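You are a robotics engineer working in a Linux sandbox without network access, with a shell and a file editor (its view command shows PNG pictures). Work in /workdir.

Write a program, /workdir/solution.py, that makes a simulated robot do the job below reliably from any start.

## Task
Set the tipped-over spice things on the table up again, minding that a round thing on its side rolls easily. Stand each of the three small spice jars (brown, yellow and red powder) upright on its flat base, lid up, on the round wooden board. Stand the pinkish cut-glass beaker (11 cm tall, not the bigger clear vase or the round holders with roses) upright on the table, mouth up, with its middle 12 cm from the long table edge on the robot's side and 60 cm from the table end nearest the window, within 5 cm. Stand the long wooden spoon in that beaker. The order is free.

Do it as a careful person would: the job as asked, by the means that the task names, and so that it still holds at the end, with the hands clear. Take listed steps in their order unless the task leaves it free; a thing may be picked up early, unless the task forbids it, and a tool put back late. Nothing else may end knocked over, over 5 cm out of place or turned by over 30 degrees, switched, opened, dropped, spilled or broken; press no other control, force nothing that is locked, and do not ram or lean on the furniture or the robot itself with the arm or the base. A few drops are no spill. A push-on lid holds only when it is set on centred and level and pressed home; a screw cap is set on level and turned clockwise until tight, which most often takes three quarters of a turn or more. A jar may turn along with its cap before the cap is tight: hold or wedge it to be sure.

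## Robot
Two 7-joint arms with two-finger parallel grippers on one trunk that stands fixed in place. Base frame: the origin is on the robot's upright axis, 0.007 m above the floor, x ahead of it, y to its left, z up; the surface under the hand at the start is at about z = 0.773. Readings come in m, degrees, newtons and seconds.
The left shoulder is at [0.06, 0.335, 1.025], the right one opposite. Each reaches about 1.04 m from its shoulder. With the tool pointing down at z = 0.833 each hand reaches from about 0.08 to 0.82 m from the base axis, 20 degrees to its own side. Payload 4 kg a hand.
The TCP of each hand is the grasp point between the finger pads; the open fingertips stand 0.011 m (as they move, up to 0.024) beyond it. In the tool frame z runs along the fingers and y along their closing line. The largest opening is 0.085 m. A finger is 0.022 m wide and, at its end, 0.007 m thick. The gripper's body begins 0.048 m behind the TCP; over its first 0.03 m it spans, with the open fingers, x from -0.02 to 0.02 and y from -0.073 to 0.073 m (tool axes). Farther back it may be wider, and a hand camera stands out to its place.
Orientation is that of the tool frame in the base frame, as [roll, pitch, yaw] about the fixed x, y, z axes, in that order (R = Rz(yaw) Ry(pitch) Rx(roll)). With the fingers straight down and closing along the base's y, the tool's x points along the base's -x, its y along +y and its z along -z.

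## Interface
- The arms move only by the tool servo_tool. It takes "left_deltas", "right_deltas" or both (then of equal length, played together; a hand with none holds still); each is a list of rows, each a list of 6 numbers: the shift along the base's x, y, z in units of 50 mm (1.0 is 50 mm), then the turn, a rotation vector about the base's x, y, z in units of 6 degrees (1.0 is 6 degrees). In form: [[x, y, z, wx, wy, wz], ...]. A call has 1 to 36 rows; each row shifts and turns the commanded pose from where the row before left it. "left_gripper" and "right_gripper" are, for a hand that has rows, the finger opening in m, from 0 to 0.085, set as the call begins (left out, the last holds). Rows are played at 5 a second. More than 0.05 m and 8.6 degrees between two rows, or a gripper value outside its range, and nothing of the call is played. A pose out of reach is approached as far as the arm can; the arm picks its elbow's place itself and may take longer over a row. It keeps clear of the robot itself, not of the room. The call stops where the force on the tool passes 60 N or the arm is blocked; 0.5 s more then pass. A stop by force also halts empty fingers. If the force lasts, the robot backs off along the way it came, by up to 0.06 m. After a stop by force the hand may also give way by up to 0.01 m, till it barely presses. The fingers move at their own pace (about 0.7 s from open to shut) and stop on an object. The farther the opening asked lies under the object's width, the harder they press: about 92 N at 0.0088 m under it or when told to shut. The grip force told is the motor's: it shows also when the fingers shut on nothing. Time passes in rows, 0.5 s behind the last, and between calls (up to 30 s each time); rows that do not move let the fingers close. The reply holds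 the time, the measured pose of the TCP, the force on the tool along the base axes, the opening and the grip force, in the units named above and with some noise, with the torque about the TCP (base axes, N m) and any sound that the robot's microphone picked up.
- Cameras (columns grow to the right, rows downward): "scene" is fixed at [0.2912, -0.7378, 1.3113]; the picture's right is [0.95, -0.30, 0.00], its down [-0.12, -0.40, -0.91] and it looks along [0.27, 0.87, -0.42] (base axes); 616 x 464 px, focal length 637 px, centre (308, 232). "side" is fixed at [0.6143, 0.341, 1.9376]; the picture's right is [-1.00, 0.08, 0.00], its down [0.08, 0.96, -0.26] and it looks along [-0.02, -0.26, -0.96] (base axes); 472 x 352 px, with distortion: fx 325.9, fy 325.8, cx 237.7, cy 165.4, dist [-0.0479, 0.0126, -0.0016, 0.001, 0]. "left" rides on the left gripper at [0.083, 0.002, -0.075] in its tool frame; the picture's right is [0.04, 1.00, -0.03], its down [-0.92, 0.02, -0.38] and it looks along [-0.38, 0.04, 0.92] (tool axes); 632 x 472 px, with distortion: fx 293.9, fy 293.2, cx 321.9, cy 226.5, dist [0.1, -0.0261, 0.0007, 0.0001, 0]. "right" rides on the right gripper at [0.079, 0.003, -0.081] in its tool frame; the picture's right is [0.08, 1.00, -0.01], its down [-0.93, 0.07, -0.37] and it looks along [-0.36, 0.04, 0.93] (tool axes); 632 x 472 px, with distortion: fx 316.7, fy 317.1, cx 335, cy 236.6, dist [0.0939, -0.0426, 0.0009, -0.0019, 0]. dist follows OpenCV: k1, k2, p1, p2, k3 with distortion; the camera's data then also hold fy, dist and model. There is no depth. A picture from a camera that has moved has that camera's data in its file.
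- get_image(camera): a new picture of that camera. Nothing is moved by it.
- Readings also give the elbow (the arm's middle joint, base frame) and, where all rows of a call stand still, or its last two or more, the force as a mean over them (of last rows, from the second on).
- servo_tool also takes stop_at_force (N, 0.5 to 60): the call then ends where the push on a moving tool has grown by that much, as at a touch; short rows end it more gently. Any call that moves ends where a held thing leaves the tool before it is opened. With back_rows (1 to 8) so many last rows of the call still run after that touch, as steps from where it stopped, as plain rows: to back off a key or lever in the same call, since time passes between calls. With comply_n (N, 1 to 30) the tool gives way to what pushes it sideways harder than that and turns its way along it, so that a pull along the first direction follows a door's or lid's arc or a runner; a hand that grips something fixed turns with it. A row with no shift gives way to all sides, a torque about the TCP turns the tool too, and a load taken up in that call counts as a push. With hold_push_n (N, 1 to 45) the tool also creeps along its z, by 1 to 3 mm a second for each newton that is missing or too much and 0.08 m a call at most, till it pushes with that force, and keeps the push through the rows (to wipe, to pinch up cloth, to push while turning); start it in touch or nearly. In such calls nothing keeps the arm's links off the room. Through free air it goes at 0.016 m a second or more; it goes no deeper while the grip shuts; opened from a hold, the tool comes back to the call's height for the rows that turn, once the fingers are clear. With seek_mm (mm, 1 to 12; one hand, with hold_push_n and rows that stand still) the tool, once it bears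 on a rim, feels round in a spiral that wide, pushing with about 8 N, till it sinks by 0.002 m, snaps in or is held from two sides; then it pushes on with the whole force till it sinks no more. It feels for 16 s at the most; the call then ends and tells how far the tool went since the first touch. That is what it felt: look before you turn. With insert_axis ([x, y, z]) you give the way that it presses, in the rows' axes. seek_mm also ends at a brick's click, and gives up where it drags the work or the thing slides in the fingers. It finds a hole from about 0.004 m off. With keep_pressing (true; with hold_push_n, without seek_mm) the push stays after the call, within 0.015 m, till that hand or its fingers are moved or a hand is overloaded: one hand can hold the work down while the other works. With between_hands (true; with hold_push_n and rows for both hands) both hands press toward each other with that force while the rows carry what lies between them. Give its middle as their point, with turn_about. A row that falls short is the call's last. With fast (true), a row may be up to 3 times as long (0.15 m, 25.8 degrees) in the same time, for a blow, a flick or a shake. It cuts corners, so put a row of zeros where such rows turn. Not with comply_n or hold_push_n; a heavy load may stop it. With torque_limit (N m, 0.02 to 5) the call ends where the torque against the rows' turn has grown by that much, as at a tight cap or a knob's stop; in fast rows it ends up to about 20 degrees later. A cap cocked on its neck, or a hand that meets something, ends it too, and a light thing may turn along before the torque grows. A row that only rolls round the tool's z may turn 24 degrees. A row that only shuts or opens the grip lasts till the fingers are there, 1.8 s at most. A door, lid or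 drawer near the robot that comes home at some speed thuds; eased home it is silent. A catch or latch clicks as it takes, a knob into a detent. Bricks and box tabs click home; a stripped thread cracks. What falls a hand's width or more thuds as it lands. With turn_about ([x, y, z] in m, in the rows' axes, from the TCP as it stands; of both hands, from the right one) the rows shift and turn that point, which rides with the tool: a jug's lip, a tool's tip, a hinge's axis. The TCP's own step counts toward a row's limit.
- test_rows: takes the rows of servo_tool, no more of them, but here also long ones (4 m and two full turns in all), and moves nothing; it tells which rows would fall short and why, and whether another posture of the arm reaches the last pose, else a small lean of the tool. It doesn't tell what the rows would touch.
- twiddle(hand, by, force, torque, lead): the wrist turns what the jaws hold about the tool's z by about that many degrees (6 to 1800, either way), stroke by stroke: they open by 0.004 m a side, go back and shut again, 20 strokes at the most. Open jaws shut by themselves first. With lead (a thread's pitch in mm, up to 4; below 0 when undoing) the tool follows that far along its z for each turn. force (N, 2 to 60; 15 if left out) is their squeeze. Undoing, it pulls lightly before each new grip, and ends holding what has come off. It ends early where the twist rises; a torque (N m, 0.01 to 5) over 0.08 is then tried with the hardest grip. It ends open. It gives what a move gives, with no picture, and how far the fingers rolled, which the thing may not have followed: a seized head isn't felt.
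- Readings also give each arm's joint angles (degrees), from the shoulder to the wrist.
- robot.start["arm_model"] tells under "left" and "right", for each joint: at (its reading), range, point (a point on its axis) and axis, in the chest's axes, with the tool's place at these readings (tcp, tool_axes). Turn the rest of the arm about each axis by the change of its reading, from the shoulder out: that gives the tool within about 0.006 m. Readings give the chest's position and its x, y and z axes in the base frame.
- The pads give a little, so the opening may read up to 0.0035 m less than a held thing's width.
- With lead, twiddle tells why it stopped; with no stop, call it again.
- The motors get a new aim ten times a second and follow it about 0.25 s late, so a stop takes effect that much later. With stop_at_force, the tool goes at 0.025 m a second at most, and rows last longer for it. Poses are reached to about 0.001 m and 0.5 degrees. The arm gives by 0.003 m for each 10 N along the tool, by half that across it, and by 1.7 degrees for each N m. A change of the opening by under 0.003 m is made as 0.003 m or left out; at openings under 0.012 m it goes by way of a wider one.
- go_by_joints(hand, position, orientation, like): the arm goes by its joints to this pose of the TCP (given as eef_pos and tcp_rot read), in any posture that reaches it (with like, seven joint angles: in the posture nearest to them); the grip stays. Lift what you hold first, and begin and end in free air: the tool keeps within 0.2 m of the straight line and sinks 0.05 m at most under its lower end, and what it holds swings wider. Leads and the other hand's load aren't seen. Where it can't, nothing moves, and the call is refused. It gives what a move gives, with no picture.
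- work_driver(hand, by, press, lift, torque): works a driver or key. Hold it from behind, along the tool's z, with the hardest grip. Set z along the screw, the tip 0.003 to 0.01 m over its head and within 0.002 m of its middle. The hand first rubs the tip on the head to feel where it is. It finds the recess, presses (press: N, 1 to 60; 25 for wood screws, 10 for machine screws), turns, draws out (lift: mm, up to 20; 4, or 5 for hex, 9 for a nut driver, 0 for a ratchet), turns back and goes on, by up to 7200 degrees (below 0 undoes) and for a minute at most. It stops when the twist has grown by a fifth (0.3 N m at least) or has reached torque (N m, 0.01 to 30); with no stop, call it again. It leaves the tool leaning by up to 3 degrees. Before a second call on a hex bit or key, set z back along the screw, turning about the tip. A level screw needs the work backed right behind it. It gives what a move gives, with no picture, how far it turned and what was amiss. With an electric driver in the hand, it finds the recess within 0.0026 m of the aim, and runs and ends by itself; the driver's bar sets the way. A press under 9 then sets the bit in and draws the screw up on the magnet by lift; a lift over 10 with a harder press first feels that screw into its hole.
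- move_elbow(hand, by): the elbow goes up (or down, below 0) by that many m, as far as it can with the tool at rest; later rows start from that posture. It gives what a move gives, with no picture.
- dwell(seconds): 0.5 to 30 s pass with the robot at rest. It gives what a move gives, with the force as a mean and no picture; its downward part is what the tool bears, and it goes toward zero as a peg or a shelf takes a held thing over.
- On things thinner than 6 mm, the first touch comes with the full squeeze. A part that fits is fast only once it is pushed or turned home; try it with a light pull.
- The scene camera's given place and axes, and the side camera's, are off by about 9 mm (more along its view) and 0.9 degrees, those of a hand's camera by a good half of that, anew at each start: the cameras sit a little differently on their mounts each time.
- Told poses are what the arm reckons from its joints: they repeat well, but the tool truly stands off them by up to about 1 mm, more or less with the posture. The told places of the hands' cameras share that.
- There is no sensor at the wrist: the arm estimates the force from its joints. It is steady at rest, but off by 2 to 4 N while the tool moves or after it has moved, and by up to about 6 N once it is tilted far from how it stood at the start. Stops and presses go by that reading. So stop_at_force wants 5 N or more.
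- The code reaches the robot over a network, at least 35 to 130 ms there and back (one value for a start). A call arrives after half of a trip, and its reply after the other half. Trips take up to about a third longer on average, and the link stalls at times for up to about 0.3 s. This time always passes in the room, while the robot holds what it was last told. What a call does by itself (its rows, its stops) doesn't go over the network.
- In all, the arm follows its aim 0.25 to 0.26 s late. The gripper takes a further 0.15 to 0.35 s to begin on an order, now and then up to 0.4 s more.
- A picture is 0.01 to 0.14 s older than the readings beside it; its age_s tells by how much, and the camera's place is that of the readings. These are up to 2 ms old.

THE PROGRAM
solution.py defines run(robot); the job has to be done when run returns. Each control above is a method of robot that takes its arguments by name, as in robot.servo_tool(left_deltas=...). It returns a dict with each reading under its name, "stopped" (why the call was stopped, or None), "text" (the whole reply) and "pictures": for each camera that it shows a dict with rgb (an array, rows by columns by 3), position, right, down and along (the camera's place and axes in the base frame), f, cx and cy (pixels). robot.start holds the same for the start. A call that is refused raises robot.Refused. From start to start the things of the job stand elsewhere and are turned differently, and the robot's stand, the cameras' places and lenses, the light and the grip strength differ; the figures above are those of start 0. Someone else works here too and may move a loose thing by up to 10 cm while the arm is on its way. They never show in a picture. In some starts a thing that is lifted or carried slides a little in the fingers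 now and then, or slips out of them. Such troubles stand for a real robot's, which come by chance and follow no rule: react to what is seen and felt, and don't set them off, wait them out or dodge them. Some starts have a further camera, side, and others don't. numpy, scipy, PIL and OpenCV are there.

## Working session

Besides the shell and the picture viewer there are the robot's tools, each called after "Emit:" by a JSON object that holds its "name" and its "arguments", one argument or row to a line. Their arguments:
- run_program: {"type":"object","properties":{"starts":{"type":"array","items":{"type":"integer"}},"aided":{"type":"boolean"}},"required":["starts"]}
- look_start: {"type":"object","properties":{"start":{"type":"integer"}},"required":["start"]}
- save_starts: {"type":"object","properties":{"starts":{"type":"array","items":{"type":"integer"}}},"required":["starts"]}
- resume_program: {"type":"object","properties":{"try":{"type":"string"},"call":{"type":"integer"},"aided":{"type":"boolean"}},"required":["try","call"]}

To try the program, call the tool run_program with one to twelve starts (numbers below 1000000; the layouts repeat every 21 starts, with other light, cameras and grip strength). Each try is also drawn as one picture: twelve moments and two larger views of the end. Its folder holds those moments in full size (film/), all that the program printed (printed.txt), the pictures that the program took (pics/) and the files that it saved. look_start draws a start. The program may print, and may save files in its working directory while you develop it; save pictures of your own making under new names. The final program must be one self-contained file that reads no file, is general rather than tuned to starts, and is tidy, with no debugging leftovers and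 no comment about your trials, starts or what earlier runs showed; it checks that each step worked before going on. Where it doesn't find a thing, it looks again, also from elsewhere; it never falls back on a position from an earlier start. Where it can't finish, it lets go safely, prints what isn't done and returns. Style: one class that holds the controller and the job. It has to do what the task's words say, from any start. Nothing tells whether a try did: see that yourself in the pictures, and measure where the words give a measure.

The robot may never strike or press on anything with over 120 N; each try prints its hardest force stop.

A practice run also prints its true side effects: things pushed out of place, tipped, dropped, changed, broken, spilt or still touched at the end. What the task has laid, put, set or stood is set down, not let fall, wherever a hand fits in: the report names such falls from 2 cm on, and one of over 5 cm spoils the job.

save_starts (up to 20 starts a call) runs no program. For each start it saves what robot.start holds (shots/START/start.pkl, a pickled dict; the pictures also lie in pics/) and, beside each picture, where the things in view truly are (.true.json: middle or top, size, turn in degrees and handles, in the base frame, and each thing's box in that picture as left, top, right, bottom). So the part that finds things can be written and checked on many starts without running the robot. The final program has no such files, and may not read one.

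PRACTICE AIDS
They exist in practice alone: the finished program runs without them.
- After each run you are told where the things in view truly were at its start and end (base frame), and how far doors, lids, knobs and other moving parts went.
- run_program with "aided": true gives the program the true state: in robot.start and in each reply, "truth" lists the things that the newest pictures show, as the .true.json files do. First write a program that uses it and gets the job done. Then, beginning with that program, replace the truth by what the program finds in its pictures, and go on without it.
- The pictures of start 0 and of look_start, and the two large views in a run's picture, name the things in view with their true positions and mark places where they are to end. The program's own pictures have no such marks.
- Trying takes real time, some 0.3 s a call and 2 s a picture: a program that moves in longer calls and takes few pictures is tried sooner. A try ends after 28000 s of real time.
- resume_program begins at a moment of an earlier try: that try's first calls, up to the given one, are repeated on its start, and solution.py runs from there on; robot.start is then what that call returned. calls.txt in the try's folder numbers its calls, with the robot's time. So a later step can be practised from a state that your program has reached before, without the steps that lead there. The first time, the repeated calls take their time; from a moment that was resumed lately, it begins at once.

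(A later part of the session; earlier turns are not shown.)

```bash
cd /workdir && cat dev/p2_see.py dev/p3_find.py
```

```text
    # ------------------------------------------------------------------ pictures

    def look(self, hands=tuple(SIDE)):
        """Takes a picture with each of these hands' cameras."""
        return [self.make_view(hand, self.robot.get_image(camera=hand)["pictures"][hand]) for hand in hands]

    def make_view(self, hand, picture):
        """Straightens a hand camera's picture and masks that hand's fingers in it."""
        lens = np.array([[picture["f"], 0, picture["cx"]],
                         [0, picture.get("fy", picture["f"]), picture["cy"]], [0, 0, 1]])
        raw = np.ascontiguousarray(picture["rgb"], np.uint8)
        maps = cv2.initUndistortRectifyMap(lens, np.array(picture.get("dist", np.zeros(5)), float),
                                           None, lens, raw.shape[1::-1], cv2.CV_32FC1)
        axes = np.column_stack([picture[name] for name in ("right", "down", "along")])
        view = Record(hand=hand, lens=lens, told_at=np.array(picture["position"], float),
                      told_axes=Rotation.from_matrix(axes).as_matrix())
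        view.rgb = cv2.remap(raw, *maps, cv2.INTER_CUBIC, borderMode=cv2.BORDER_REPLICATE)
        self.correct(view)

        free = cv2.remap(np.ones(raw.shape[:2], np.uint8), *maps, cv2.INTER_NEAREST)
        half = self.reading[hand + "_gripper_width"] / 2
        pad = ((-0.015, 0.015), (half - 0.003, half + 0.018), (-0.03, self.finger_reach(2 * half) + 0.005))
        knuckle = ((-0.022, 0.022), (half - 0.003, 0.078), (-0.055, -0.02))
        pose = self.pose[hand]
        for box, side in itertools.product((pad, knuckle), (1, -1)):
            corners = np.array(list(itertools.product(*box))) * [1, side, 1]
            pixels = self.project(view, pose[:3] + corners @ self.axes_of(pose).T)
            cv2.fillConvexPoly(free, cv2.convexHull(pixels.astype(np.int32)), 0)
        view.free = cv2.erode(free, np.ones((5, 5)), borderValue=0)

        # Edges are kept as vectors of twice their angle, so that mere texture averages out.
        tones = cv2.GaussianBlur(np.log(np.float32(view.rgb) / 255 + 0.15), (0, 0), 0.7)
        dx, dy = cv2.Scharr(tones, -1, 1, 0) / 32, cv2.Scharr(tones, -1, 0, 1) / 32
        steep = np.sqrt((dx * dx + dy * dy).mean(2)) + 1e-6
        weight = view.free / (steep * ((steep + cv2.GaussianBlur(steep, (0, 0), 2.5)) / 2 + 0.02))
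        edges = np.dstack([(dx * dx - dy * dy).mean(2) * weight, 2 * (dx * dy).mean(2) * weight, view.free])
        view.sharp = np.int16(EDGE_UNIT * edges)
        view.soft = cv2.GaussianBlur(view.sharp, (0, 0), 2.5)
        return view

    def correct(self, view):
        """Applies what is known of a camera's true seat and colour cast; what is overexposed stays so."""
        seat = self.seat[view.hand]
        view.at = view.told_at + view.told_axes @ seat[:3]
        view.axes = view.told_axes @ Rotation.from_rotvec(seat[3:]).as_matrix()
        smooth = cv2.GaussianBlur(view.rgb, (0, 0), 0.8)
        view.colour = np.maximum(cv2.convertScaleAbs(smooth * self.white[view.hand]), smooth * (smooth > 244))

    @staticmethod
    def project(view, points):
        rays = (points - view.at) @ (view.axes @ view.lens.T)
        return (rays[..., :2] / np.maximum(rays[..., 2:], 0.005)).astype(np.float32)

    @staticmethod
    def hsv(rgb):
        """Hue (degrees, from -60), saturation and value."""
        flat = cv2.cvtColor(np.float32(rgb).reshape(-1, 1, 3) / 255, cv2.COLOR_RGB2HSV).reshape(np.shape(rgb))
        return (flat[..., 0] + 60) % 360 - 60, flat[..., 1], flat[..., 2]

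    def balance_white(self, views):
        """Takes each camera's colour cast from the bright, nearly grey things that it shows."""
        for hand in SIDE:
            pixels = np.vstack([view.rgb[view.free > 0][::7] for view in views if view.hand == hand]) / 255
            pixels = pixels[pixels.max(1) < 0.98]
            for tint in (0.3, 0.15):
                balanced = pixels * self.white[hand]
                grey = pixels[balanced.min(1) > (1 - tint) * balanced.max(1)]
                white = np.median(grey[grey.mean(1) >= np.percentile(grey.mean(1), 80)], 0)
                self.white[hand] = white.mean() / white

    @staticmethod
    def match_features(views):
        """Gives pairs of view numbers and, for each pair, two camera rays to the same spot."""
        sift = cv2.SIFT_create(1500, contrastThreshold=0.015, enable_precise_upscale=True)
        rays, looks = [], []
        for view in views:
            spots, look = sift.detectAndCompute(np.uint8(255 * (view.rgb.mean(2) / 255) ** 0.6), view.free)
            rays.append(np.array([(*spot.pt, 1) for spot in spots]) @ np.linalg.inv(view.lens).T)
            looks.append(np.sqrt(look / look.sum(1, keepdims=True)))
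        pairs, sights = [], []
        for i, j in itertools.combinations(range(len(views)), 2):
            alike = looks[i] @ looks[j].T
            own, other = np.arange(len(alike)), alike.argmax(1)
            best, mutual = alike[own, other], alike.argmax(0)[other] == own
            alike[own, other] = 0
            for k in own[mutual & (1 - best < 0.6 * (1 - alike.max(1)))]:
                pairs.append((i, j))
                sights.append((rays[i][k], rays[j][other[k]]))
        return np.array(pairs), np.array(sights)

    def calibrate(self, views):
        """Finds how the hand cameras truly sit, by making their rays meet, and the table's height."""
        pairs, sights = self.match_features(views)
        camera = np.array([list(SIDE).index(view.hand) for view in views])
        told_at = np.array([view.told_at for view in views])
        told_axes = np.array([view.told_axes for view in views])
        unit = np.repeat([0.005, 0.01], 3)

        def meet(guess, chosen):
            seats = (guess.reshape(2, 6) * unit)[camera]
            at = (told_at + np.einsum("nij,nj->ni", told_axes, seats[:, :3]))[pairs[chosen]]
            axes = told_axes @ Rotation.from_rotvec(seats[:, 3:]).as_matrix()
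            a, b = np.einsum("nkij,nkj->kni", axes[pairs[chosen]], sights[chosen])
            base, normal = at[:, 1] - at[:, 0], np.cross(a, b)
            area = (normal * normal).sum(1) + 1e-12
            far_a, far_b = ((np.cross(base, ray) * normal).sum(1) / area for ray in (b, a))
            miss = 300 * (base * normal).sum(1) / np.sqrt(area) / (np.hypot(far_a, far_b) + 1e-9)
            return miss, at[:, 0] + a * far_a[:, None], np.minimum(far_a, far_b)

        guess = np.zeros(12)
        for pixels in (10, 1.5):
            miss, _, far = meet(guess, slice(None))
            good = (abs(miss) < pixels) & (far > 0.2) & (far < 2)
            guess = least_squares(lambda g: np.r_[meet(g, good)[0], 0.3 * g], guess,
                                  loss="soft_l1", f_scale=0.3).x
        miss, spots, _ = meet(guess, good)
        heights = spots[(abs(miss) < 0.6) & (spots[:, 0] < 0.66), 2]
        levels = np.arange(0.66, 0.90, 0.0005)
        votes = np.exp(-((heights[:, None] - levels) / 0.0015) ** 2).sum(0)
        peaks = (votes == ndimage.maximum_filter1d(votes, 15)) & (votes > 0.5 * votes.max())
        self.table_z = levels[peaks][0]
        self.seat = dict(zip(SIDE, guess.reshape(2, 6) * unit))
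        self.balance_white(views)
        for view in views:
            self.correct(view)

    # ------------------------------------------------------------------ maps

    def flatten(self, view, image, height):
        """Redraws a view's image on the map, as if all in it lay at that height over the table."""
        plane = np.column_stack([(0, CELL, 0), (CELL, 0, 0), np.r_[MAP_ORIGIN, self.table_z + height] - view.at])
        warp = view.lens @ view.axes.T @ plane
        flat = cv2.warpPerspective(image, warp, MAP_SHAPE[::-1], flags=cv2.INTER_LINEAR | cv2.WARP_INVERSE_MAP)
        rows, columns = np.ogrid[:MAP_SHAPE[0], :MAP_SHAPE[1]]
        flat[warp[2, 0] * columns < -warp[2, 1] * rows - warp[2, 2]] = 0
        return flat

    def top_view(self, views, height):
        """The views' median colour of each map cell at that height; black where none shows it."""
        seen = np.array([self.flatten(view, view.free, height) > 0 for view in views])
        stack = np.array([self.flatten(view, view.colour, height) for view in views])
        stack |= np.uint8(255) * ~seen[..., None]
        stack.sort(0)
        middle = np.maximum(seen.sum(0) - 1, 0) // 2
        return np.take_along_axis(stack, middle[None, ..., None], 0)[0] * seen.any(0)[..., None]

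    def places(self, mask, height, step):
        """Points on a grid of that many cells where the mask is set."""
        cells = np.argwhere(mask[::step, ::step]) * step
        return np.column_stack([MAP_ORIGIN + cells * CELL, np.full(len(cells), self.table_z + height)])

    def on_table(self, points):
        """Distances of points from the table's near edge and from its end at the window."""
        return np.moveaxis((points[..., :2] - self.corner) @ self.table_axes, -1, 0)

    @staticmethod
    def disc(radius):
        cells = 2 * round(radius / CELL) + 1
        return cv2.getStructuringElement(cv2.MORPH_ELLIPSE, (cells, cells))

    # ------------------------------------------------------------------ outlines

    @staticmethod
    def make_shape(sides=(), rims=(), oval=None):
        """Samples a shape: stations on its round sides, points on its edges, and its whole skin."""
        stations, edges, skin = [], [], []

        def circle(count):
            return [np.array([np.cos(a), np.sin(a), 0]) for a in np.arange(count) * 2 * np.pi / count]

        for line in sides:
            heights, radii = np.transpose(line)
            along = np.linspace(heights[0], heights[-1], min(3 + int(np.ptp(heights) / 0.009), 16))
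            wide = np.interp(along, heights, radii)
            stations += [(*station, side) for station in zip(along, wide, np.gradient(wide, along))
                         for side in (1, -1)]
            skin += [UP * height + out * np.interp(height, heights, radii)
                     for height in np.arange(heights[0], heights[-1] + 0.003, 0.004)
                     for out in circle(int(1600 * radii.max()))]
        for height, radius, facing in rims:
            edges += [(UP * height + out * radius, np.cross(UP, out), UP * facing, out)
                      for out in circle(int(14 + 450 * radius))]
            skin += [UP * height + out * radius for out in circle(int(1600 * radius))]
        if oval:
            middle, half_length, half_width = oval
            face = np.array([1.0, 0, 0])
            for c, s, _ in circle(24):
                point = np.array([0.004, s * half_width, middle + c * half_length])
                edges.append((point, (0, c * half_width, -s * half_length), face, -face))
            skin += [(x, s * half_width * part, middle + c * half_length * part)
                     for c, s, _ in circle(50) for x, part in ((0.008, 1), (-0.004, 0.5))]
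        return Record(stations=np.float32(stations).reshape(-1, 4).T, length=np.max(skin, 0)[2],
                      edges=np.float32(edges).reshape(-1, 4, 3).transpose(1, 0, 2), skin=np.array(skin))

    def outline(self, kind, view, at, axes, size):
        """For many poses of a shape: its outline's points and normals in a camera's frame, and which show."""
        shape = self.shapes[kind]
        foot = np.float32((at - view.at) @ view.axes / size[:, None])
        turned = np.float32(axes.transpose(0, 2, 1) @ view.axes)
        eye = -np.einsum("nij,nj->ni", turned, foot)

        point, tangent, face, flank = shape.edges
        sight = point - eye[:, None]
        shows = ((sight * face).sum(2) < 0) | ((sight * flank).sum(2) < 0)

        height, radius, slope, side = shape.stations
        aside = np.hypot(eye[:, :1], eye[:, 1:2]) + 1e-6
        cos = (radius + slope * (eye[:, 2:] - height)) / aside
        sin = side * np.sqrt(np.maximum(1 - cos * cos, 0))
        out_x = (cos * eye[:, :1] - sin * eye[:, 1:2]) / aside
        out_y = (cos * eye[:, 1:2] + sin * eye[:, :1]) / aside
        grazing = np.dstack(np.broadcast_arrays(radius * out_x, radius * out_y, height)) - eye[:, None]
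        normal = np.dstack(np.broadcast_arrays(out_x, out_y, -slope))
        return (np.hstack([sight, grazing]) @ turned, np.hstack([np.cross(sight, tangent), normal]) @ turned,
                np.hstack([shows, abs(cos) < 1]))

    def support(self, kind, views, at, axes, size=1.0, edges="sharp"):
        """How well the pictures' edges follow a shape's outline, for many poses: 0 not at all, about 1 fully."""
        axes, size = np.broadcast_to(axes, (len(at), 3, 3)), np.broadcast_to(size, len(at))
        total, count = np.zeros(len(at)), np.full(len(at), 3.0 * len(views))
        ends = np.array([at + along * axes[:, :, 2] for along in (0.05, self.shapes[kind].length - 0.05)])
        for view in views:
            centre = view.lens[:2, 2]
            framed = np.flatnonzero((abs(self.project(view, ends) - centre) < 1.3 * centre).all(2).any(0))
            for some in (framed[i:i + 1000] for i in range(0, len(framed), 1000)):
                sight, normal, shows = self.outline(kind, view, at[some], axes[some], size[some])
                pixels = sight @ np.float32(view.lens[:2].T) / np.maximum(sight[..., 2:], 0.005)
                found = cv2.remap(getattr(view, edges), pixels, None, cv2.INTER_LINEAR) / EDGE_UNIT
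                x, y = normal[..., 0], normal[..., 1]
                along = (found[..., 0] * (x * x - y * y) + found[..., 1] * 2 * x * y) / (x * x + y * y + 1e-12)
                total[some] += (along * shows).sum(1)
                count[some] += (found[..., 2] * shows).sum(1)
        return total / count

    def fit(self, thing, views, shifts=((0.004, 0, 0), (0, 0.004, 0)), turns=(), growth=0.0, pivot=0.05):
        """Gives the thing as it best fits the pictures nearby.

        It may move by about the given shifts, turn by about the given angles (radians) round its own
        x and y at the pivot's height, and change its size by about the growth.
        """
        ways = np.array([(*shift, 0, 0, 0, 0) for shift in shifts]
                        + [(0, 0, 0, *turn * axis, 0) for turn, axis in zip(turns, thing.axes.T)]
                        + [(0, 0, 0, 0, 0, 0, growth)])

        def posed(amounts):
            change = amounts @ ways
            axes = Rotation.from_rotvec(change[:, 3:6]).as_matrix() @ thing.axes
            return (thing.at + change[:, :3] + pivot * (thing.axes[:, 2] - axes[:, :, 2]), axes,
                    np.clip(thing.size + change[:, 6], 0.88, 1.12))

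        amounts = self.random.normal(size=(40 * len(ways), len(ways)))
        amounts[0] = 0
        for edges in ["soft"] * 2 + ["sharp"] * 4:
            scores = self.support(thing.kind, views, *posed(amounts), edges)
            best = amounts[np.argsort(0.002 * (amounts ** 2).sum(1) - scores)[:4 * len(ways)]]
            spread = 1.3 * np.cov(best.T) + 0.002 * np.eye(len(ways))
            amounts = np.vstack([best, self.random.multivariate_normal(best[:3].mean(0), spread, 20 * len(ways))])
        (at,), (axes,), (size,) = posed(best[:1])
        return self.changed(thing, at=at, axes=axes, size=size, score=scores.max())

    def search(self, kind, views, points, axes, count, pivot=0.0, **freedom):
        """Tries a shape with its pivot at all points in all orientations, and fits the best few."""
        points, axes = np.repeat(points, len(axes), 0), np.tile(axes, (len(points), 1, 1))
        at = points - pivot * axes[:, :, 2]
        scores = self.support(kind, views, at, axes, edges="soft")
        found = []
        while len(found) < count and len(scores) and scores.max() > 0.05:
            k = scores.argmax()
            found.append(self.fit(Record(kind=kind, at=at[k], axes=axes[k], size=1.0), views, **freedom))
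            scores[np.linalg.norm(points - points[k], axis=1) < 0.025] = 0
        return sorted(found, key=lambda thing: -thing.score)

    @staticmethod
    def changed(record, **changes):
        return Record(**{**vars(record), **changes})

    @staticmethod
    def orientations(tip, step):
        """A thing's axes when tipped by that many degrees from upright, toward all sides."""
        return Rotation.from_euler("yz", [(-tip, way) for way in np.arange(0, 360, step)], degrees=True).as_matrix()

    @staticmethod
    def stands(thing):
        return thing.axes[2, 2] > 0.7

    def colours(self, thing, views, low, high, radius):
        """Hue, saturation and value of the pixels that show a thing between two heights, unless from its foot."""
        pixels = [np.zeros((1, 3))]
        along, across = np.meshgrid(np.linspace(low, high, 7), np.linspace(-radius, radius, 7))
        axis = thing.axes[:, 2]
        for view in views:
            sight = thing.at - view.at
            if axis @ sight < 0.89 * np.linalg.norm(sight):
                sideways = np.cross(axis, sight) / np.linalg.norm(np.cross(axis, sight))
                spots = self.project(view, thing.at + along[..., None] * axis + across[..., None] * sideways)
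                free = cv2.remap(view.free, spots, None, cv2.INTER_NEAREST) > 0
                pixels.append(cv2.remap(view.colour, spots, None, cv2.INTER_LINEAR)[free])
        return self.hsv(np.vstack(pixels))


    # ------------------------------------------------------------------ finding things

    def find_corner(self, top):
        """Finds the table's near edge by its darkness, and its end on the robot's right by the wood's grain."""
        tones = np.dstack([np.log(np.float32(top).mean(2) / 255 + 0.05), np.float32(top.max(2) > 0)])

        def sample(ahead, along, frame):
            points = np.stack(np.meshgrid(ahead, along, indexing="ij"), -1) @ frame.T
            found = cv2.remap(tones, np.float32((points - MAP_ORIGIN)[..., ::-1] / CELL), None, cv2.INTER_LINEAR)
            return np.ma.masked_array(found[..., 0], found[..., 1] < 0.999)

        def darkening(strip):
            return np.pad((strip[:-4] - strip[4:]).clip(-0.5, 0.5).filled(0).mean(1), 2)

        ahead = np.arange(0.25, 0.62, CELL)
        frames = Rotation.from_euler("z", np.arange(-16, 16, 0.25), degrees=True).as_matrix()[:, :2, :2]
        steps = np.array([darkening(sample(ahead, np.arange(-0.6, 0.6, 0.015), frame)) for frame in frames])
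        turn, k = np.unravel_index(steps.argmax(), steps.shape)
        frame, near = frames[turn], ahead[k]

        along = np.arange(-1.0, -0.2, CELL)
        strip = sample(near + 0.02 + CELL * np.arange(90), along, frame).reshape(-1, 3, len(along)).mean(1)
        grain = np.ma.log(np.ma.median(abs(strip[:, :-6] + strip[:, 6:] - 2 * strip[:, 3:-3]), 0) + 0.003)
        seen, grain = along[6:][~np.ma.getmaskarray(grain)], grain.compressed()
        before = np.arange(1, len(grain))
        split = (np.cumsum(grain.mean() - grain)[:-1] / np.sqrt(before * before[::-1])).argmax() + 1
        if steps.max() < 0.15 or grain[split:].mean() - grain[:split].mean() < 0.4:
            raise RuntimeError("the table's corner was not found")
        end = (ndimage.uniform_filter1d(darkening(strip.T), 3) - 3 * abs(along - seen[split])).argmax()
        self.table_axes, self.corner = frame, frame @ (near, along[end])

    def find_board(self, views):
        """Finds the round board and the glass bowl on it."""
        hue, saturation, value = self.hsv(self.top_view(views, BOARD_HEIGHT))
        wood = np.float32((hue > 5) & (hue < 38) & (saturation > 0.4) & (value > 0.25))
        cover = cv2.filter2D(wood, -1, np.float32(self.disc(RADIUS["board"])), borderType=cv2.BORDER_CONSTANT)
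        boards = self.search("board", views, self.places(cover > 0.93 * cover.max(), 0, 2), [np.eye(3)], 1,
                             growth=0.03)
        if not boards or boards[0].score < 0.15:
            raise RuntimeError("the board was not found")
        middle = np.linalg.norm(self.cells - boards[0].at[:2], axis=2) < 0.12
        bowls = self.search("bowl", views, self.places(middle, BOARD_HEIGHT, 2), [np.eye(3)], 3,
                            shifts=0.004 * np.eye(3), growth=0.04)
        return boards[0], bowls[:1]

    def find_jars(self, views, board):
        """Finds the jars by their lids: standing, lying, or propped up at one end."""
        lids = []
        for view in views:
            hue, saturation, value = self.hsv(view.colour)
            lid = (hue > 14) & (hue < 70) & (saturation > 0.33) & (value > 0.52)
            lids.append(np.dstack([lid * view.free, view.free]))
        from_board = np.linalg.norm(self.cells - board.at[:2], axis=2) - RADIUS["board"] * board.size
        table = (self.on_table(self.cells)[0] > -0.05) & (from_board > 0.005)
        rim = (abs(from_board - 0.02) < 0.07) | table & (self.doubt > 0)
        postures = [(floor, region, tip) for floor, region in ((0, table), (BOARD_HEIGHT, from_board < 0.03))
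                    for tip in (0, 90)] + [(0, rim, tip) for tip in (58, 68, 78, 102, 112, 122)]
        found = []
        for floor, region, tip in postures:
            height = floor + LID_MIDDLE * max(np.cos(np.radians(tip)), 0) + RADIUS["jar"] * np.sin(np.radians(tip))
            votes = cv2.blur(np.float32(sum(self.flatten(view, lid, height) for view, lid in zip(views, lids))), (5, 5))
            points = self.places(region & (votes[..., 0] > 0.5 * votes[..., 1] / (1 + self.doubt) + 0.3), height, 3)
            if tip == 0:
                found += self.search("jar", views, points, [np.eye(3)], 6, LID_MIDDLE, shifts=0.003 * np.eye(3))
            elif tip == 90:
                found += self.search("jar", views, points, self.orientations(tip, 10), 7, LID_MIDDLE, turns=[0.08])
            else:
                propped = self.search("jar", views, points, self.orientations(tip, 10), 2, LID_MIDDLE,
                                      shifts=0.003 * np.eye(3), turns=[0.08, 0.06])
                found += [self.changed(jar, score=jar.score - 0.06) for jar in propped if abs(jar.axes[2, 2]) > 0.1]
        jars = []
        for jar in sorted(found, key=lambda jar: -jar.score):
            hue, saturation, value = self.colours(jar, views, 0.090, 0.099, 0.015)
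            coloured = (hue > 10) & (hue < 70) & (saturation > 0.3) & (value > 0.35)
            if jar.score > 0.5 and coloured.mean() > 0.3 and all(self.gap(jar, other) > 0.03 for other in jars):
                jars.append(jar)
        return jars[:3]

    @staticmethod
    def gap(vessel, other):
        """The least distance between the axes of two jars or glasses."""
        a, b = (thing.at + np.linspace(0.015, 0.088, 8)[:, None] * thing.axes[:, 2] for thing in (vessel, other))
        return np.linalg.norm(a[:, None] - b, axis=2).min()

    def is_the_beaker(self, glass, views):
        """The beaker is pinkish, and it is paler and bulges more than a clear tumbler."""
        hue, saturation, value = self.colours(glass, views, 0.012, 0.098, 0.028)
        if glass.score < 0.42 or np.mean((hue < 30) & (saturation < 0.35) & (value > 0.2)) < 0.55:
            return False
        cup = self.fit(self.changed(glass, kind="cup"), views, shifts=0.004 * np.eye(3), growth=0.04)
        return 2 * glass.score - cup.score + min(np.median(value), 0.45) > 0.82

    def find_glasses(self, views, board, jars):
        """Finds the beaker, and the tumblers, mugs and tins that must not be knocked."""
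        from_edge = self.on_table(self.cells)[0]
        near = (from_edge > 0.01) & (from_edge < 0.45) & (np.linalg.norm(self.cells - board.at[:2], axis=2) > 0.18)
        points = self.places(near, 0, 4)

        def guesses():
            yield from self.search("beaker", views, points, [np.eye(3)], 6, growth=0.025)
            lying = [self.search("beaker", views, self.places(near, RADIUS["beaker"], 6), ways, 4, 0.055,
                                 shifts=0.003 * np.eye(3), turns=[0.1, 0.03], growth=0.02)
                     for ways in np.split(self.orientations(90, 15), 2)]
            yield from sorted(sum(lying, []), key=lambda glass: -glass.score)

        beaker = next((glass for glass in guesses() if self.is_the_beaker(glass, views)), None)
        cups = []
        for cup in self.search("cup", views, points, [np.eye(3)], 14, shifts=0.004 * np.eye(3), growth=0.04):
            if (cup.score > (0.3 if self.on_table(cup.at)[0] < 0.22 else 0.42)
                    and all(self.gap(cup, thing) > 0.06 for thing in jars + [beaker] if thing)
                    and all(self.gap(cup, other) > 0.1 for other in cups)):
                cups.append(cup)
        return beaker, cups

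    def is_wooden(self, spoon, views):
        hue, saturation, value = self.colours(spoon, views, 0.13, 0.28, 0.002)
        tinted = saturation > np.where(value > 0.95, 0.06, 0.15)
        return np.mean((hue > 10) & (hue < 65) & tinted & (value > 0.3)) > 0.5

    def find_spoon(self, views, beaker):
        """Finds the spoon: by its handle if it stands in the beaker, else by its pale bowl."""
        if beaker and self.stands(beaker):
            offsets = np.array(list(itertools.product(np.arange(-0.024, 0.025, 0.008), repeat=2)))
            points = beaker.at + np.column_stack([offsets, np.full(len(offsets), BEAKER_HEIGHT)])
            leans = np.vstack([self.orientations(tip, 150 / tip) for tip in range(3, 36, 3)])
            for handle in self.search("handle", views, points, leans, 2, 0.105, turns=[0.02, 0.02]):
                if handle.score > 0.45 and self.is_wooden(handle, views):
                    return self.changed(handle, kind="spoon")
        from_edge = self.on_table(self.cells)[0]
        spoons = []
        for tip in (90, 86, 94, 82, 98, 77, 103, 71, 65, 110):
            height = RADIUS["spoon"] + max(np.cos(np.radians(tip)) * np.array([0.03, -0.25]))
            hue, saturation, value = self.hsv(self.top_view(views, height + 0.004))
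            pale = np.float32((saturation < 0.55) & (value > 0.42))
            pale *= (hue > 15) & (hue < 62) & (saturation > 0.18) | (cv2.blur(pale, (51, 51)) < 0.45)
            bowls = (cv2.blur(pale, (15, 15)) > 0.8 / (1 + self.doubt)) & (from_edge > -0.12) & (from_edge < 0.5)
            flat = tip == 90
            found = self.search("spoon", views, self.places(bowls, height, 4), self.orientations(tip, 3), 3, 0.042,
                                shifts=0.004 * np.eye(3)[:3 - flat], turns=[0.02] * (2 - flat), growth=0.02)
            spoons += [spoon for spoon in found if spoon.score > 0.5 and self.is_wooden(spoon, views)]
            if any(spoon.score > 0.8 for spoon in spoons):
                break
        return max(spoons, key=lambda spoon: spoon.score, default=None)

    def without(self, view, things):
        """A view in which these things are masked."""
        hidden = np.zeros_like(view.free)
        for thing in things:
            skin = self.shapes[thing.kind].skin
            for part in (skin[skin[:, 2] < 0.11], skin[skin[:, 2] > 0.08]):
                pixels = self.project(view, thing.at + thing.size * part @ thing.axes.T)
                cv2.fillConvexPoly(hidden, cv2.convexHull(np.int32(pixels)), 1)
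        return self.changed(view, free=view.free * (1 - cv2.dilate(hidden, np.ones((7, 7)))))

    def find_clutter(self, views, board, things):
        """Heights assumed for whatever else shows on the table: dishes are low, all the rest may be tall."""
        from_edge, from_end = self.on_table(self.cells)
        top = self.top_view([self.without(view, things) for view in views], 0)
        _, saturation, value = self.hsv(cv2.blur(top, (3, 3)))
        front = np.ma.masked_array(value, (from_edge < 0.01) | (from_edge > 0.2) | (value == 0))
        bare = ndimage.median_filter(np.ma.median(front, 0).filled(1), 125)
        odd = np.uint8(((value > 1.6 * bare) | (saturation > 0.55)) & (from_edge > 0.01) & (from_end > 0.01))
        known = np.uint8(sum(self.height_of(thing) for thing in things + [board]) > 0)
        odd = cv2.morphologyEx(odd * (1 - cv2.dilate(known, self.disc(0.016))), cv2.MORPH_OPEN, self.disc(0.004))
        blobs, count = ndimage.label(odd)
        middles = np.array(ndimage.mean(from_edge, blobs, np.arange(count + 1)))
        heights = odd * np.where(middles[blobs] < 0.18, 0.12, 0.028)
        behind = (from_edge > self.on_table(board.at)[0] - 0.03) & (known == 0)
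        return np.float32(np.where(behind, 0.2, heights))

    def tour(self):
        """Takes pictures from all stations; after a doubtful round, from somewhat different ones."""
        views = []
        for station in STATIONS:
            station = station + min(self.doubt, 2) * self.random.uniform(-1, 1, 6) * (0.02, 0.01, 0, 3, 3, 6)
            self.move({hand: [self.station(hand, station)] for hand in SIDE}, left_gripper=WIDE, right_gripper=WIDE)
            views += self.look()
        return views

    def understand(self, views):
        """Finds everything on the table that matters."""
        board, bowls = self.find_board(views)
        jars = self.find_jars(views, board)
        beaker, cups = self.find_glasses(views, board, jars)
        spoon = self.find_spoon(views, beaker)
        things = [thing for thing in jars + [beaker, spoon] + bowls if thing]
        self.scene = Record(board=board, jars=jars, beaker=beaker, spoon=spoon, things=things + cups,
                            clutter=self.find_clutter(views, board, things))
        self.map_obstacles(self.scene.things)
```

```bash
cd /workdir && cat dev/p4_plan.py dev/p5_job.py
```

```text
    # ------------------------------------------------------------------ free space

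    def height_of(self, thing):
        """A map of how high a thing reaches over the table; vessels count as closed."""
        points = thing.at + thing.size * self.shapes[thing.kind].skin @ thing.axes.T
        cells = np.clip(np.int32(np.rint((points[:, :2] - MAP_ORIGIN) / CELL)), 0, np.subtract(MAP_SHAPE, 1))
        heights = np.zeros(MAP_SHAPE, np.float32)
        if self.stands(thing) and thing.kind != "spoon":
            outline = cv2.convexHull(np.int32(cells[:, ::-1]).copy())
            return cv2.fillConvexPoly(heights, outline, points[:, 2].max() - self.table_z)
        np.maximum.at(heights, tuple(cells.T), points[:, 2] - self.table_z)
        return cv2.morphologyEx(heights, cv2.MORPH_CLOSE, self.disc(0.012))

    def map_obstacles(self, things):
        """Sets the relief that the hand and its load have to stay above, once for each margin."""
        board = self.height_of(self.scene.board)
        heights = np.max([self.scene.clutter] + [self.height_of(thing) for thing in things], 0)
        self.relief = np.array([cv2.dilate(np.maximum(board, heights + margin * np.float32(heights > 0)),
                                           self.disc(margin)) for margin in MARGINS])

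    def hand_points(self, opening):
        """Points on the hand's surface, in the tool's frame."""
        half, tip = opening / 2, self.finger_reach(opening)
        finger = (((-0.011, 0.011), (half, half + 0.008), (tip - 0.018, tip)),
                  ((-0.011, 0.011), (half, half + 0.014), (tip - 0.040, tip - 0.018)),
                  ((-0.018, 0.018), (half, half + 0.029), (tip - 0.062, tip - 0.040)))
        parts = []
        for box in finger + HAND_BOXES:
            spacing = 0.008 if box in finger else 0.02
            points = np.array(list(itertools.product(*(np.linspace(a, b, int((b - a) / spacing) + 2) for a, b in box))))
            points = points[(points[..., None] == np.array(box)).any((1, 2))]
            parts += [points, points * (1, -1, 1)] if box in finger else [points]
        return np.vstack(parts)

    def headroom(self, at, axes, points, margin=slice(None)):
        """How far these points of the tool's frame stay over the relief; the hand's body wants more room."""
        placed = points @ axes.T + at
        cells = np.clip(np.int32((placed[:, :2] - MAP_ORIGIN) / CELL + 0.5), 0, np.subtract(MAP_SHAPE, 1))
        heights = placed[:, 2] - self.table_z - 0.01 * (points[:, 2] < -0.06)
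        return (heights - self.relief[margin, cells[:, 0], cells[:, 1]]).min(-1)

    def overhead(self, start, end):
        """A way for an empty hand: straight up, across well over everything, and straight down."""
        way, points = np.linspace(start, end, 21), self.hand_points(WIDE)
        lowest = [pose[2] - self.headroom(pose[:3], axes, points, -1) for pose, axes in zip(way, self.axes_of(way))]
        height = max(max(lowest) + 0.03, self.table_z + 0.21)
        return [pose + RISE * max(height - pose[2], 0) for pose in (start, end)] + [end]

    def low_way(self, start, end, points):
        """Ways for a loaded hand from over one pose to over another, round obstacles; the lowest first."""
        part = np.linspace(0, 1, 29)
        bends = [np.zeros(3)] + [far * way for far in (0.035, 0.07, 0.12) for way in self.orientations(0, 45)[:, :, 0]]
        ways = []
        for bend, turning in itertools.product(bends, ((0.05, 0.95), (0.05, 0.65), (0.35, 0.95))):
            way = start + part[:, None] * (end - start)
            way[:, 3:] = start[3:] + np.interp(part, turning, (0, 1))[:, None] * (end - start)[3:]
            way[:, :3] += np.sin(np.pi * part)[:, None] * bend
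            axes = self.axes_of(way)
            from_ends = np.minimum(*(np.linalg.norm(way[:, :2] - pose[:2], axis=1) for pose in (start, end)))
            margins = np.digitize(from_ends, (0.008, 0.02, 0.04))
            needed = np.array([pose[2] + CARRY_HEIGHT - self.headroom(pose[:3], turn, points, margin)
                               for pose, turn, margin in zip(way, axes, margins)])
            needed = ndimage.maximum_filter1d(needed, 3)
            way[:, 2] = np.minimum(np.maximum.accumulate(needed), np.maximum.accumulate(needed[::-1])[::-1])
            cost = way[:, 2].mean() + way[:, 2].max() + 0.15 * np.linalg.norm(bend) - 0.02 * np.ptp(turning)
            ways.append((cost, way))
        return [way for _, way in sorted(ways, key=lambda pair: pair[0])]

    # ------------------------------------------------------------------ planning

    def grasps(self, thing, grip):
        """The ways to take a thing, as the tool's place and axes in the thing's frame; the hand is toward its x."""
        shut = SHUT[thing.kind] * thing.size
        choices = (grip.heights, np.radians(grip.slants), grip.openings, grip.depths, (1, -1))
        for choice in itertools.product(*map(enumerate, choices)):
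            ranks, (height, slant, opening, depth, camera) = zip(*choice)
            fingers, closing = -np.array([np.cos(slant), 0, np.sin(slant)]), np.array([0, camera, 0])
            drop = self.finger_reach(shut + 0.005) * np.cos(slant) + 0.011 * abs(np.sin(slant))
            out = 0 if self.stands(thing) else max(drop - depth * RADIUS[thing.kind], 0)
            yield Record(at=np.array([out, 0, height * thing.size]), opening=opening, shut=shut,
                         axes=np.column_stack([np.cross(closing, fingers), closing, fingers]),
                         cost=np.dot(ranks, (0.4, 0.25, 0.8, 1.5, 0)))

    def reach_for(self, hand, grasp, at, axes):
        """The hand's poses for a grasp of a thing at many poses, and how hard each is for the arm."""
        tool, tcp = axes @ grasp.axes, at + axes @ grasp.at
        shoulder = SHOULDER * (1, SIDE[hand], 1)
        strain = np.zeros(len(tool))
        for back in (STAND_OFF, 0):
            wrist = tcp - (WRIST_TO_TCP + back) * tool[:, :, 2]
            x, y, z = (wrist - shoulder).T
            far, heading = np.sqrt(x * x + y * y + z * z), np.arctan2(y, x)
            poses = self.pose_of(tcp, tool, np.degrees(heading))
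            pitch = np.arcsin(z / far) - np.arccos(np.clip((far ** 2 + FOREARM ** 2 - UPPER_ARM ** 2)
                                                           / (2 * far * FOREARM), -1, 1))
            forearm = np.column_stack([np.cos(pitch) * np.cos(heading), np.cos(pitch) * np.sin(heading), np.sin(pitch)])
            bend = np.degrees(np.arccos(np.clip((forearm * tool[:, :, 2]).sum(1), -1, 1)))
            for value, easy, limit in ((far, 0.60, 0.70), (far, 0.36, 0.27), (bend, 80, 115), (bend, 20, -15),
                                       (abs(poses[:, 5] - np.degrees(heading)), 120, 190),
                                       (SIDE[hand] * wrist[:, 1], 0.05, -0.15),
                                       (np.hypot(wrist[:, 0], wrist[:, 1]), 0.30, 0.20)):
                part = np.maximum((value - easy) / (limit - easy), 0)
                strain += np.where(part < 1, 1.5 * part ** 2, np.inf)
        return poses, strain

    def best_pose(self, hand, grasp, points, options):
        """Of a thing's optional poses (places, axes, costs), the one that suits the hand best: cost, pose, number."""
        at, axes, costs = options
        poses, strain = self.reach_for(hand, grasp, at, axes)
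        costs = costs + strain
        for plan in self.tried:
            for pose in (plan.take, plan.put) * (plan.hand == hand):
                costs += np.exp(-(((poses - pose) / (0.04, 0.04, 0.04, 20, 20, 30)) ** 2).sum(1))
        best = (np.inf, None, None)
        for k in np.argsort(costs):
            if costs[k] >= best[0]:
                break
            room = self.headroom(poses[k, :3], axes[k] @ grasp.axes, points)
            cost = costs[k] + (room < 0) @ TIGHTNESS + 100 * max(-room[0], 0)
            if cost < best[0]:
                best = (cost, poses[k], k)
        return best

    @staticmethod
    def options(places, costs, axes):
        """All pairs of a place and an orientation."""
        return np.repeat(places, len(axes), 0), np.tile(axes, (len(places), 1, 1)), np.repeat(costs, len(axes))

    def plans(self, thing, make_goals, grip, extra=0.0):
        """For each hand and grasp, the best plan to move a thing to one of its goals."""
        self.map_obstacles([other for other in self.scene.things if other is not thing])
        goals = make_goals(thing)
        rolls = np.arange(0, 360, 15) if self.stands(thing) else np.array(grip.rolls)
        starts = self.options([thing.at], [0.0],
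                              thing.axes @ Rotation.from_rotvec(rolls[:, None] * UP, degrees=True).as_matrix())
        plans = []
        for grasp in self.grasps(thing, grip) if len(goals[0]) else ():
            points = self.hand_points(grasp.opening)
            swept = np.vstack([points - back * UP for back in (0, STAND_OFF / 2, STAND_OFF)])
            for hand in SIDE:
                take_cost, take, i = self.best_pose(hand, grasp, swept, starts)
                put_cost, put, k = self.best_pose(hand, grasp, swept, goals)
                if take_cost + put_cost < np.inf:
                    plans.append(Record(hand=hand, grasp=grasp, take=take, put=put, relief=self.relief, found=thing,
                                        thing=self.changed(thing, axes=starts[1][i]),
                                        goal=self.changed(thing, at=goals[0][k], axes=goals[1][k]),
                                        cost=extra + grasp.cost + take_cost + put_cost + abs(put - take)[5] / 400))
        return plans

    def elbow_room(self, points, floor):
        """The distance from points to the nearest obstacle that reaches over that height."""
        room = CELL * ndimage.distance_transform_edt(self.relief[0] < floor + 0.005)
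        return ndimage.map_coordinates(room, np.moveaxis((points[..., :2] - MAP_ORIGIN) / CELL, -1, 0), order=1)

    def jar_goals(self, jar):
        """Free places as far in on the board as the bowl allows, the jars keeping their order from right to left."""
        board = self.scene.board
        angles, radii = np.arange(-90, 111, 10), np.arange(0.09, RADIUS["board"] * board.size - 0.036, 0.002)
        outward = Rotation.from_euler("z", -angles, degrees=True).apply(np.r_[-self.table_axes[:, 0], 0])
        spots = np.r_[board.at[:2], self.table_z + BOARD_HEIGHT] + radii[:, None, None] * outward
        free = self.elbow_room(spots, BOARD_HEIGHT) > RADIUS["jar"] + 0.015
        usable = np.flatnonzero(free.any(0))
        inmost = free.argmax(0)[usable]
        spots = spots[inmost, usable]
        rank = sum(self.on_table(other.at)[1] < self.on_table(jar.at)[1] for other in self.scene.jars)
        costs = 30 * (radii[inmost] - radii[0]) + ((angles[usable] - JAR_ANGLES[rank]) / 16) ** 2
        return self.options(spots, costs, self.orientations(0, 15))

    def beaker_place(self):
        return np.r_[self.corner + self.table_axes @ (FROM_EDGE, FROM_END), self.table_z]

    def beaker_goals(self, _):
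        shifts = np.vstack([np.zeros(3), 0.7 * WELL_PLACED * self.orientations(0, 45)[:, :, 0]])
        spots = self.beaker_place() + shifts
        lack = np.maximum(RADIUS["beaker"] + 0.01 - self.elbow_room(spots, 0), 0)
        return self.options(spots, 150 * np.linalg.norm(shifts, axis=1) + 700 * lack, self.orientations(0, 15))

    def spoon_goals(self, _):
        """The spoon's tip on the beaker's floor, its handle leaning away from the hand.

        The hand best comes from the front, so that the other hand's camera sees the spoon's lean.
        """
        axes = self.orientations(SPOON_LEAN, 10)
        return self.scene.beaker.at + BEAKER_FLOOR * UP + 0.003 * axes[:, :, 0], axes, 2 * axes[:, 1, 0] ** 4

    def side_goals(self, thing):
        """Free places on the table's front strip; what lies there best has its top toward the robot."""
        from_edge, from_end = self.on_table(self.cells)
        region = (from_edge > 0.06) & (from_edge < 0.24) & (from_end > 0.15) & (abs(self.cells[..., 1]) < 0.55)
        tip, height = (0, 0) if thing.kind == "beaker" else (90, RADIUS[thing.kind])
        at, axes, _ = self.options(self.places(region, height, 15), 0.0, self.orientations(tip, 30))
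        spine = self.spine(thing, at, axes)
        from_place = np.linalg.norm((spine - self.beaker_place())[..., :2], axis=2) - RADIUS["beaker"]
        room = np.minimum(self.elbow_room(spine, 0), np.inf if thing.kind == "jar" else from_place)
        room = np.minimum(room, self.on_table(spine)[0] + 0.015).min(0)
        costs = 3 * np.linalg.norm(at - thing.at, axis=1) + 30 * np.maximum(0.14 - room, 0) + axes[:, 0, 2]
        return at[room > 0.055], axes[room > 0.055], costs[room > 0.055]

    def spine(self, thing, at, axes):
        """Points along a thing's axis, for many poses of it."""
        return at + np.linspace(0, thing.size * self.shapes[thing.kind].length, 8)[:, None, None] * axes[:, :, 2]

    def is_hemmed_in(self, jar):
        """Whether a jar lies with no room beside it for the fingers or the knuckles, or with its lid away."""
        self.map_obstacles([other for other in self.scene.things if other is not jar])
        low, high = (self.elbow_room(self.spine(jar, jar.at, jar.axes[None]), floor).min() for floor in (0, 0.07))
        return not self.stands(jar) and (low < 0.045 or high < 0.066 or jar.axes[0, 2] > 0.2)

    def next_plans(self, jars, beaker_placed):
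        """Plans for the jars, else the beaker, else the spoon; where all are cramped, also for making room."""
        beaker, spoon = self.scene.beaker, self.scene.spoon
        spoon_lies = spoon and not self.stands(spoon)
        grips = {**GRIPS, "beaker": GRIPS["lying beaker"]} if beaker and not self.stands(beaker) else GRIPS
        plans, targets = [], []
        if jars:
            targets = [jar.at + along * jar.axes[:, 2] for jar in jars for along in (0, 0.05, 0.10)]
            for jar in jars:
                plans += self.plans(jar, self.jar_goals, grips["jar"])
        elif beaker and not beaker_placed:
            targets = [self.beaker_place()]
            plans = self.plans(beaker, self.beaker_goals, grips["beaker"])
        elif beaker and spoon_lies:
            plans = self.plans(spoon, self.spoon_goals, grips["spoon"])
        if targets and min([plan.cost for plan in plans], default=np.inf) > TIGHTNESS[0] - 2 * self.doubt:
            for thing in [spoon] * bool(spoon_lies) + [beaker] * bool(jars and beaker):
                footprint = self.cells[self.height_of(thing) > 0]
                if np.linalg.norm(footprint[:, None] - np.array(targets)[:, :2], axis=2).min() < 0.09:
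                    plans += self.plans(thing, self.side_goals, grips[thing.kind], 3.0)
            for jar in filter(self.is_hemmed_in, jars):
                plans += self.plans(jar, self.side_goals, grips["hemmed-in jar"], 4.0 - self.doubt)
        return plans

    def choose(self, jars, beaker_placed):
        """The cheapest plan that the arm can follow; poses that were tried in vain cost more."""
        for _ in range(20):
            plan = min(self.next_plans(jars, beaker_placed), key=lambda plan: plan.cost, default=None)
            if not plan:
                break
            self.tried.append(self.changed(plan, relief=None))
            self.relief = plan.relief
            taking = self.overhead(self.pose[plan.hand], self.backed(plan.take, STAND_OFF)) + [plan.take]
            leaving = self.backed(plan.put, STAND_OFF)
            if any(self.can_follow(plan.hand, [*taking, *way[::4], plan.put, leaving, leaving + 0.08 * RISE])
                   for way in self.carrying_ways(plan, plan.take)[:3]):
                return plan
        raise RuntimeError("what is left was not found or is out of reach")

    def carrying_ways(self, plan, start):
        load = (plan.thing.size * self.shapes[plan.thing.kind].skin[::3] - plan.grasp.at) @ plan.grasp.axes
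        return self.low_way(start, plan.put, np.vstack([self.hand_points(plan.grasp.shut + 0.006), load]))

    # ------------------------------------------------------------------ handling

    def refit(self, thing, views, pivot):
        """Finds a thing on the table again in fresh views; it has to be about where it was."""
        turns = [] if self.stands(thing) else [0.015 if thing.kind == "spoon" else 0.04]
        found = self.fit(thing, views, turns=turns, pivot=pivot)
        least = min(thing.score, 0.8) * (0.5 - 0.08 * min(self.doubt, 2))
        if found.score < least or np.linalg.norm(found.at - thing.at) > 0.012:
            raise RuntimeError(f"the {thing.kind} is no longer where it was")
        return found

    def tool_pose(self, thing, grasp, spin):
        return self.pose_of(thing.at + thing.axes @ grasp.at, thing.axes @ grasp.axes, spin)

    def approach(self, plan):
        """Goes before the thing, looks at it from close by, and gives the plan with its place put right."""
        hand, grasp = plan.hand, plan.grasp
        self.watch(next(other for other in SIDE if other != hand), plan.put[:3])
        self.move({hand: self.overhead(self.pose[hand], self.backed(plan.take, STAND_OFF))},
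                  **{hand + "_gripper": grasp.opening})
        thing = self.refit(plan.thing, self.look([hand]), grasp.at[2])
        return self.changed(plan, thing=thing, take=self.tool_pose(thing, grasp, plan.take[5]))

    def grip(self, plan):
        """Feels its way in, with a last look just before the thing, and shuts the fingers."""
        hand = plan.hand
        self.move({hand: [self.backed(plan.take, 0.07), self.backed(plan.take, 0.045)]}, stop_at_force=TOUCH)
        thing = self.refit(plan.thing, self.look([hand]), plan.grasp.at[2])
        take = self.tool_pose(thing, plan.grasp, plan.take[5])
        self.move({hand: [self.backed(take, 0.035), take]}, stop_at_force=TOUCH)
        self.set_fingers(hand, plan.grasp.shut)
        self.held_width = self.reading[hand + "_gripper_width"]
        if not self.holds(hand):
            raise RuntimeError(f"the fingers missed the {thing.kind}")

    def in_hand(self, plan, views):
        """Gives the plan for the load as it now sits: it may have slid along the pads or turned between them."""
        pose, grasp = self.pose[plan.hand], plan.grasp
        tool = self.axes_of(pose)
        axes = tool @ grasp.axes.T
        x, y, z = axes.T
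        freedom = dict(shifts=(0.003 * x, 0.001 * y, 0.005 * z), turns=(0.005, 0.05))
        held = self.fit(self.changed(plan.thing, at=pose[:3] - axes @ grasp.at, axes=axes), views,
                        pivot=grasp.at[2], **freedom)

        spare = self.shapes[held.kind].length - grasp.at[2]
        slides = np.array(list(itertools.product(np.arange(-0.02, 0.021, 0.004), [0], np.arange(-0.01, spare, 0.005))))
        turns = Rotation.from_rotvec(np.arange(-40, 41, 2.5)[:, None] * y, degrees=True).as_matrix() @ axes
        slides, turns, _ = self.options(slides, 0, turns)
        places = pose[:3] - np.einsum("nij,nj->ni", turns, grasp.at + slides)
        k = self.support(held.kind, views, places, turns, held.size, "soft").argmax()
        slid = self.fit(self.changed(held, at=places[k], axes=turns[k]), views, pivot=grasp.at[2], **freedom)

        held = slid if slid.score > held.score + 0.15 else held
        if held.score > 0.4:
            grasp = self.changed(grasp, at=(pose[:3] - held.at) @ held.axes, axes=held.axes.T @ tool)
        return self.changed(plan, grasp=grasp, put=self.tool_pose(plan.goal, grasp, plan.put[5]))

    def carry(self, plan):
        """Carries the load over its goal in short legs, feeling after each, and looking where it goes high.

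        Gives the plan for the load as it then sits, and whether it got there without sliding much.
        """
        hand = plan.hand
        ways = self.carrying_ways(plan, self.pose[hand])
        way = next((way for way in ways[:8] if self.can_follow(hand, [*way[::4], plan.put])), ways[0])
        way = self.steps(hand, way, 0.01, 8)
        feet = way[:, :3] - self.axes_of(way) @ (plan.grasp.at @ plan.grasp.axes)
        legs = np.cumsum(np.linalg.norm(np.diff(feet, axis=0), axis=1)) // 0.022
        ends = np.r_[np.flatnonzero(np.diff(legs)) + 1, len(way) - 1]
        for first, last in zip(np.r_[0, ends] + 1, ends):
            self.move({hand: way[first:last + 1]})
            if not self.holds_firmly(hand):
                raise RuntimeError(f"the {plan.thing.kind} is slipping out")
            if last == ends[-1] or feet[last, 2] > self.table_z + CARRY_HEIGHT + 0.015 and last > 0.6 * len(way):
                seen = self.in_hand(plan, self.look())
                if np.linalg.norm(seen.grasp.at @ seen.grasp.axes - plan.grasp.at @ plan.grasp.axes) > 0.016:
                    return seen, False
        self.move({hand: [seen.put + RISE * (way[-1, 2] - plan.put[2])]}, shift=0.01)
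        return seen, True

    def deliver(self, plan):
        """Brings the load to its goal and lowers it until it bears."""
        hand = plan.hand
        for _ in range(5):
            plan, arrived = self.carry(plan)
            if not arrived:
                continue
            put = plan.put.copy()
            if plan.goal.kind == "spoon" and self.stands(plan.goal):
                put[:3] += self.refit(self.scene.beaker, self.look(), 0).at - self.scene.beaker.at
            over = put + RISE * (self.pose[hand][2] - put[2])
            self.drive({hand: [over, put + 0.005 * RISE, put - 0.02 * RISE]}, (0.01, 0.02, 0.0012), stop_at_force=TOUCH)
            if not self.holds(hand):
                raise RuntimeError(f"the {plan.thing.kind} slipped out")
            if self.pose[hand][2] < put[2] + 0.02:
                return
            self.move({hand: [over]}, shift=0.01)
        raise RuntimeError(f"the {plan.thing.kind} could not be set down")

    def carry_out(self, plan):
        """Moves one thing. If that fails, a load is put back, or else set down where it is."""
        plan, hand = self.approach(plan), plan.hand
        thing = plan.thing
        try:
            self.grip(plan)
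            self.deliver(plan)
            thing = plan.goal
        except self.troubles:
            self.read(self.robot.dwell(seconds=1.0), {})
            with suppress(*self.troubles):
                if self.holds_firmly(hand):
                    self.deliver(self.changed(plan, goal=thing, put=plan.take))
            if self.holds(hand):
                low = self.pose[hand] + RISE * (self.table_z + 0.02 - self.pose[hand][2])
                self.drive({hand: [low]}, 0.003, stop_at_force=TOUCH)
            raise
        finally:
            self.map_obstacles([other for other in self.scene.things if other is not plan.found] + [thing])
            self.set_fingers(hand, plan.grasp.opening)
            self.drive({hand: [self.backed(self.pose[hand], STAND_OFF)]}, 0.012)

    # ------------------------------------------------------------------ the job

    def survey(self):
        """Looks the table over and leaves the hands at rest."""
        views = self.look() if self.corner is None else []
        self.rest()
        views += self.tour()
        self.rest()
        if self.corner is None:
            self.calibrate(views)
            self.find_corner(self.top_view(views, 0))
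        self.understand(views[-2 * len(STATIONS):])

    def on_board(self, jar):
        board = self.scene.board
        return (self.stands(jar) and jar.at[2] > self.table_z + BOARD_HEIGHT / 2
                and np.linalg.norm((jar.at - board.at)[:2]) < RADIUS["board"] * board.size - 0.03)

    def take_stock(self):
        """Gives the jars still to move, whether the beaker is at its place, and in words what is not done."""
        jars, beaker, spoon = self.scene.jars, self.scene.beaker, self.scene.spoon
        astray = [jar for jar in jars if not self.on_board(jar)]
        placed = beaker and self.stands(beaker) and np.linalg.norm(beaker.at - self.beaker_place()) < WELL_PLACED
        missing = 3 - len(jars) + len(astray)
        checks = ((missing == 0, f"standing {missing} of the jars on the board"),
                  (placed, "standing the beaker at its place"),
                  (spoon and self.stands(spoon), "standing the spoon in the beaker"))
        return astray, placed, [words for done, words in checks if not done]

    def work(self):
        start = self.robot.start
        self.read(start, {hand: self.mirrored(hand, np.array([[0, 0, 0, 0, 0, -start[hand + "_joint angles"][6]]]))
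                          for hand in SIDE})
        undone = ["the whole job"]
        for rounds_left in reversed(range(MOST_ROUNDS)):
            try:
                self.survey()
                jars, beaker_placed, undone = self.take_stock()
                if not undone or not rounds_left or self.doubt >= MOST_DOUBT:
                    break
                self.carry_out(self.choose(jars, beaker_placed))
                self.doubt, self.tried = 0, []
            except self.troubles as trouble:
                print(f"Looking again, since {trouble}.")
                self.doubt += 1
                if self.doubt > MOST_DOUBT:
                    break
        print("Not done: " + "; ".join(undone) + "." if undone else "All done.")


def run(robot):
    SpiceTable(robot).work()
```

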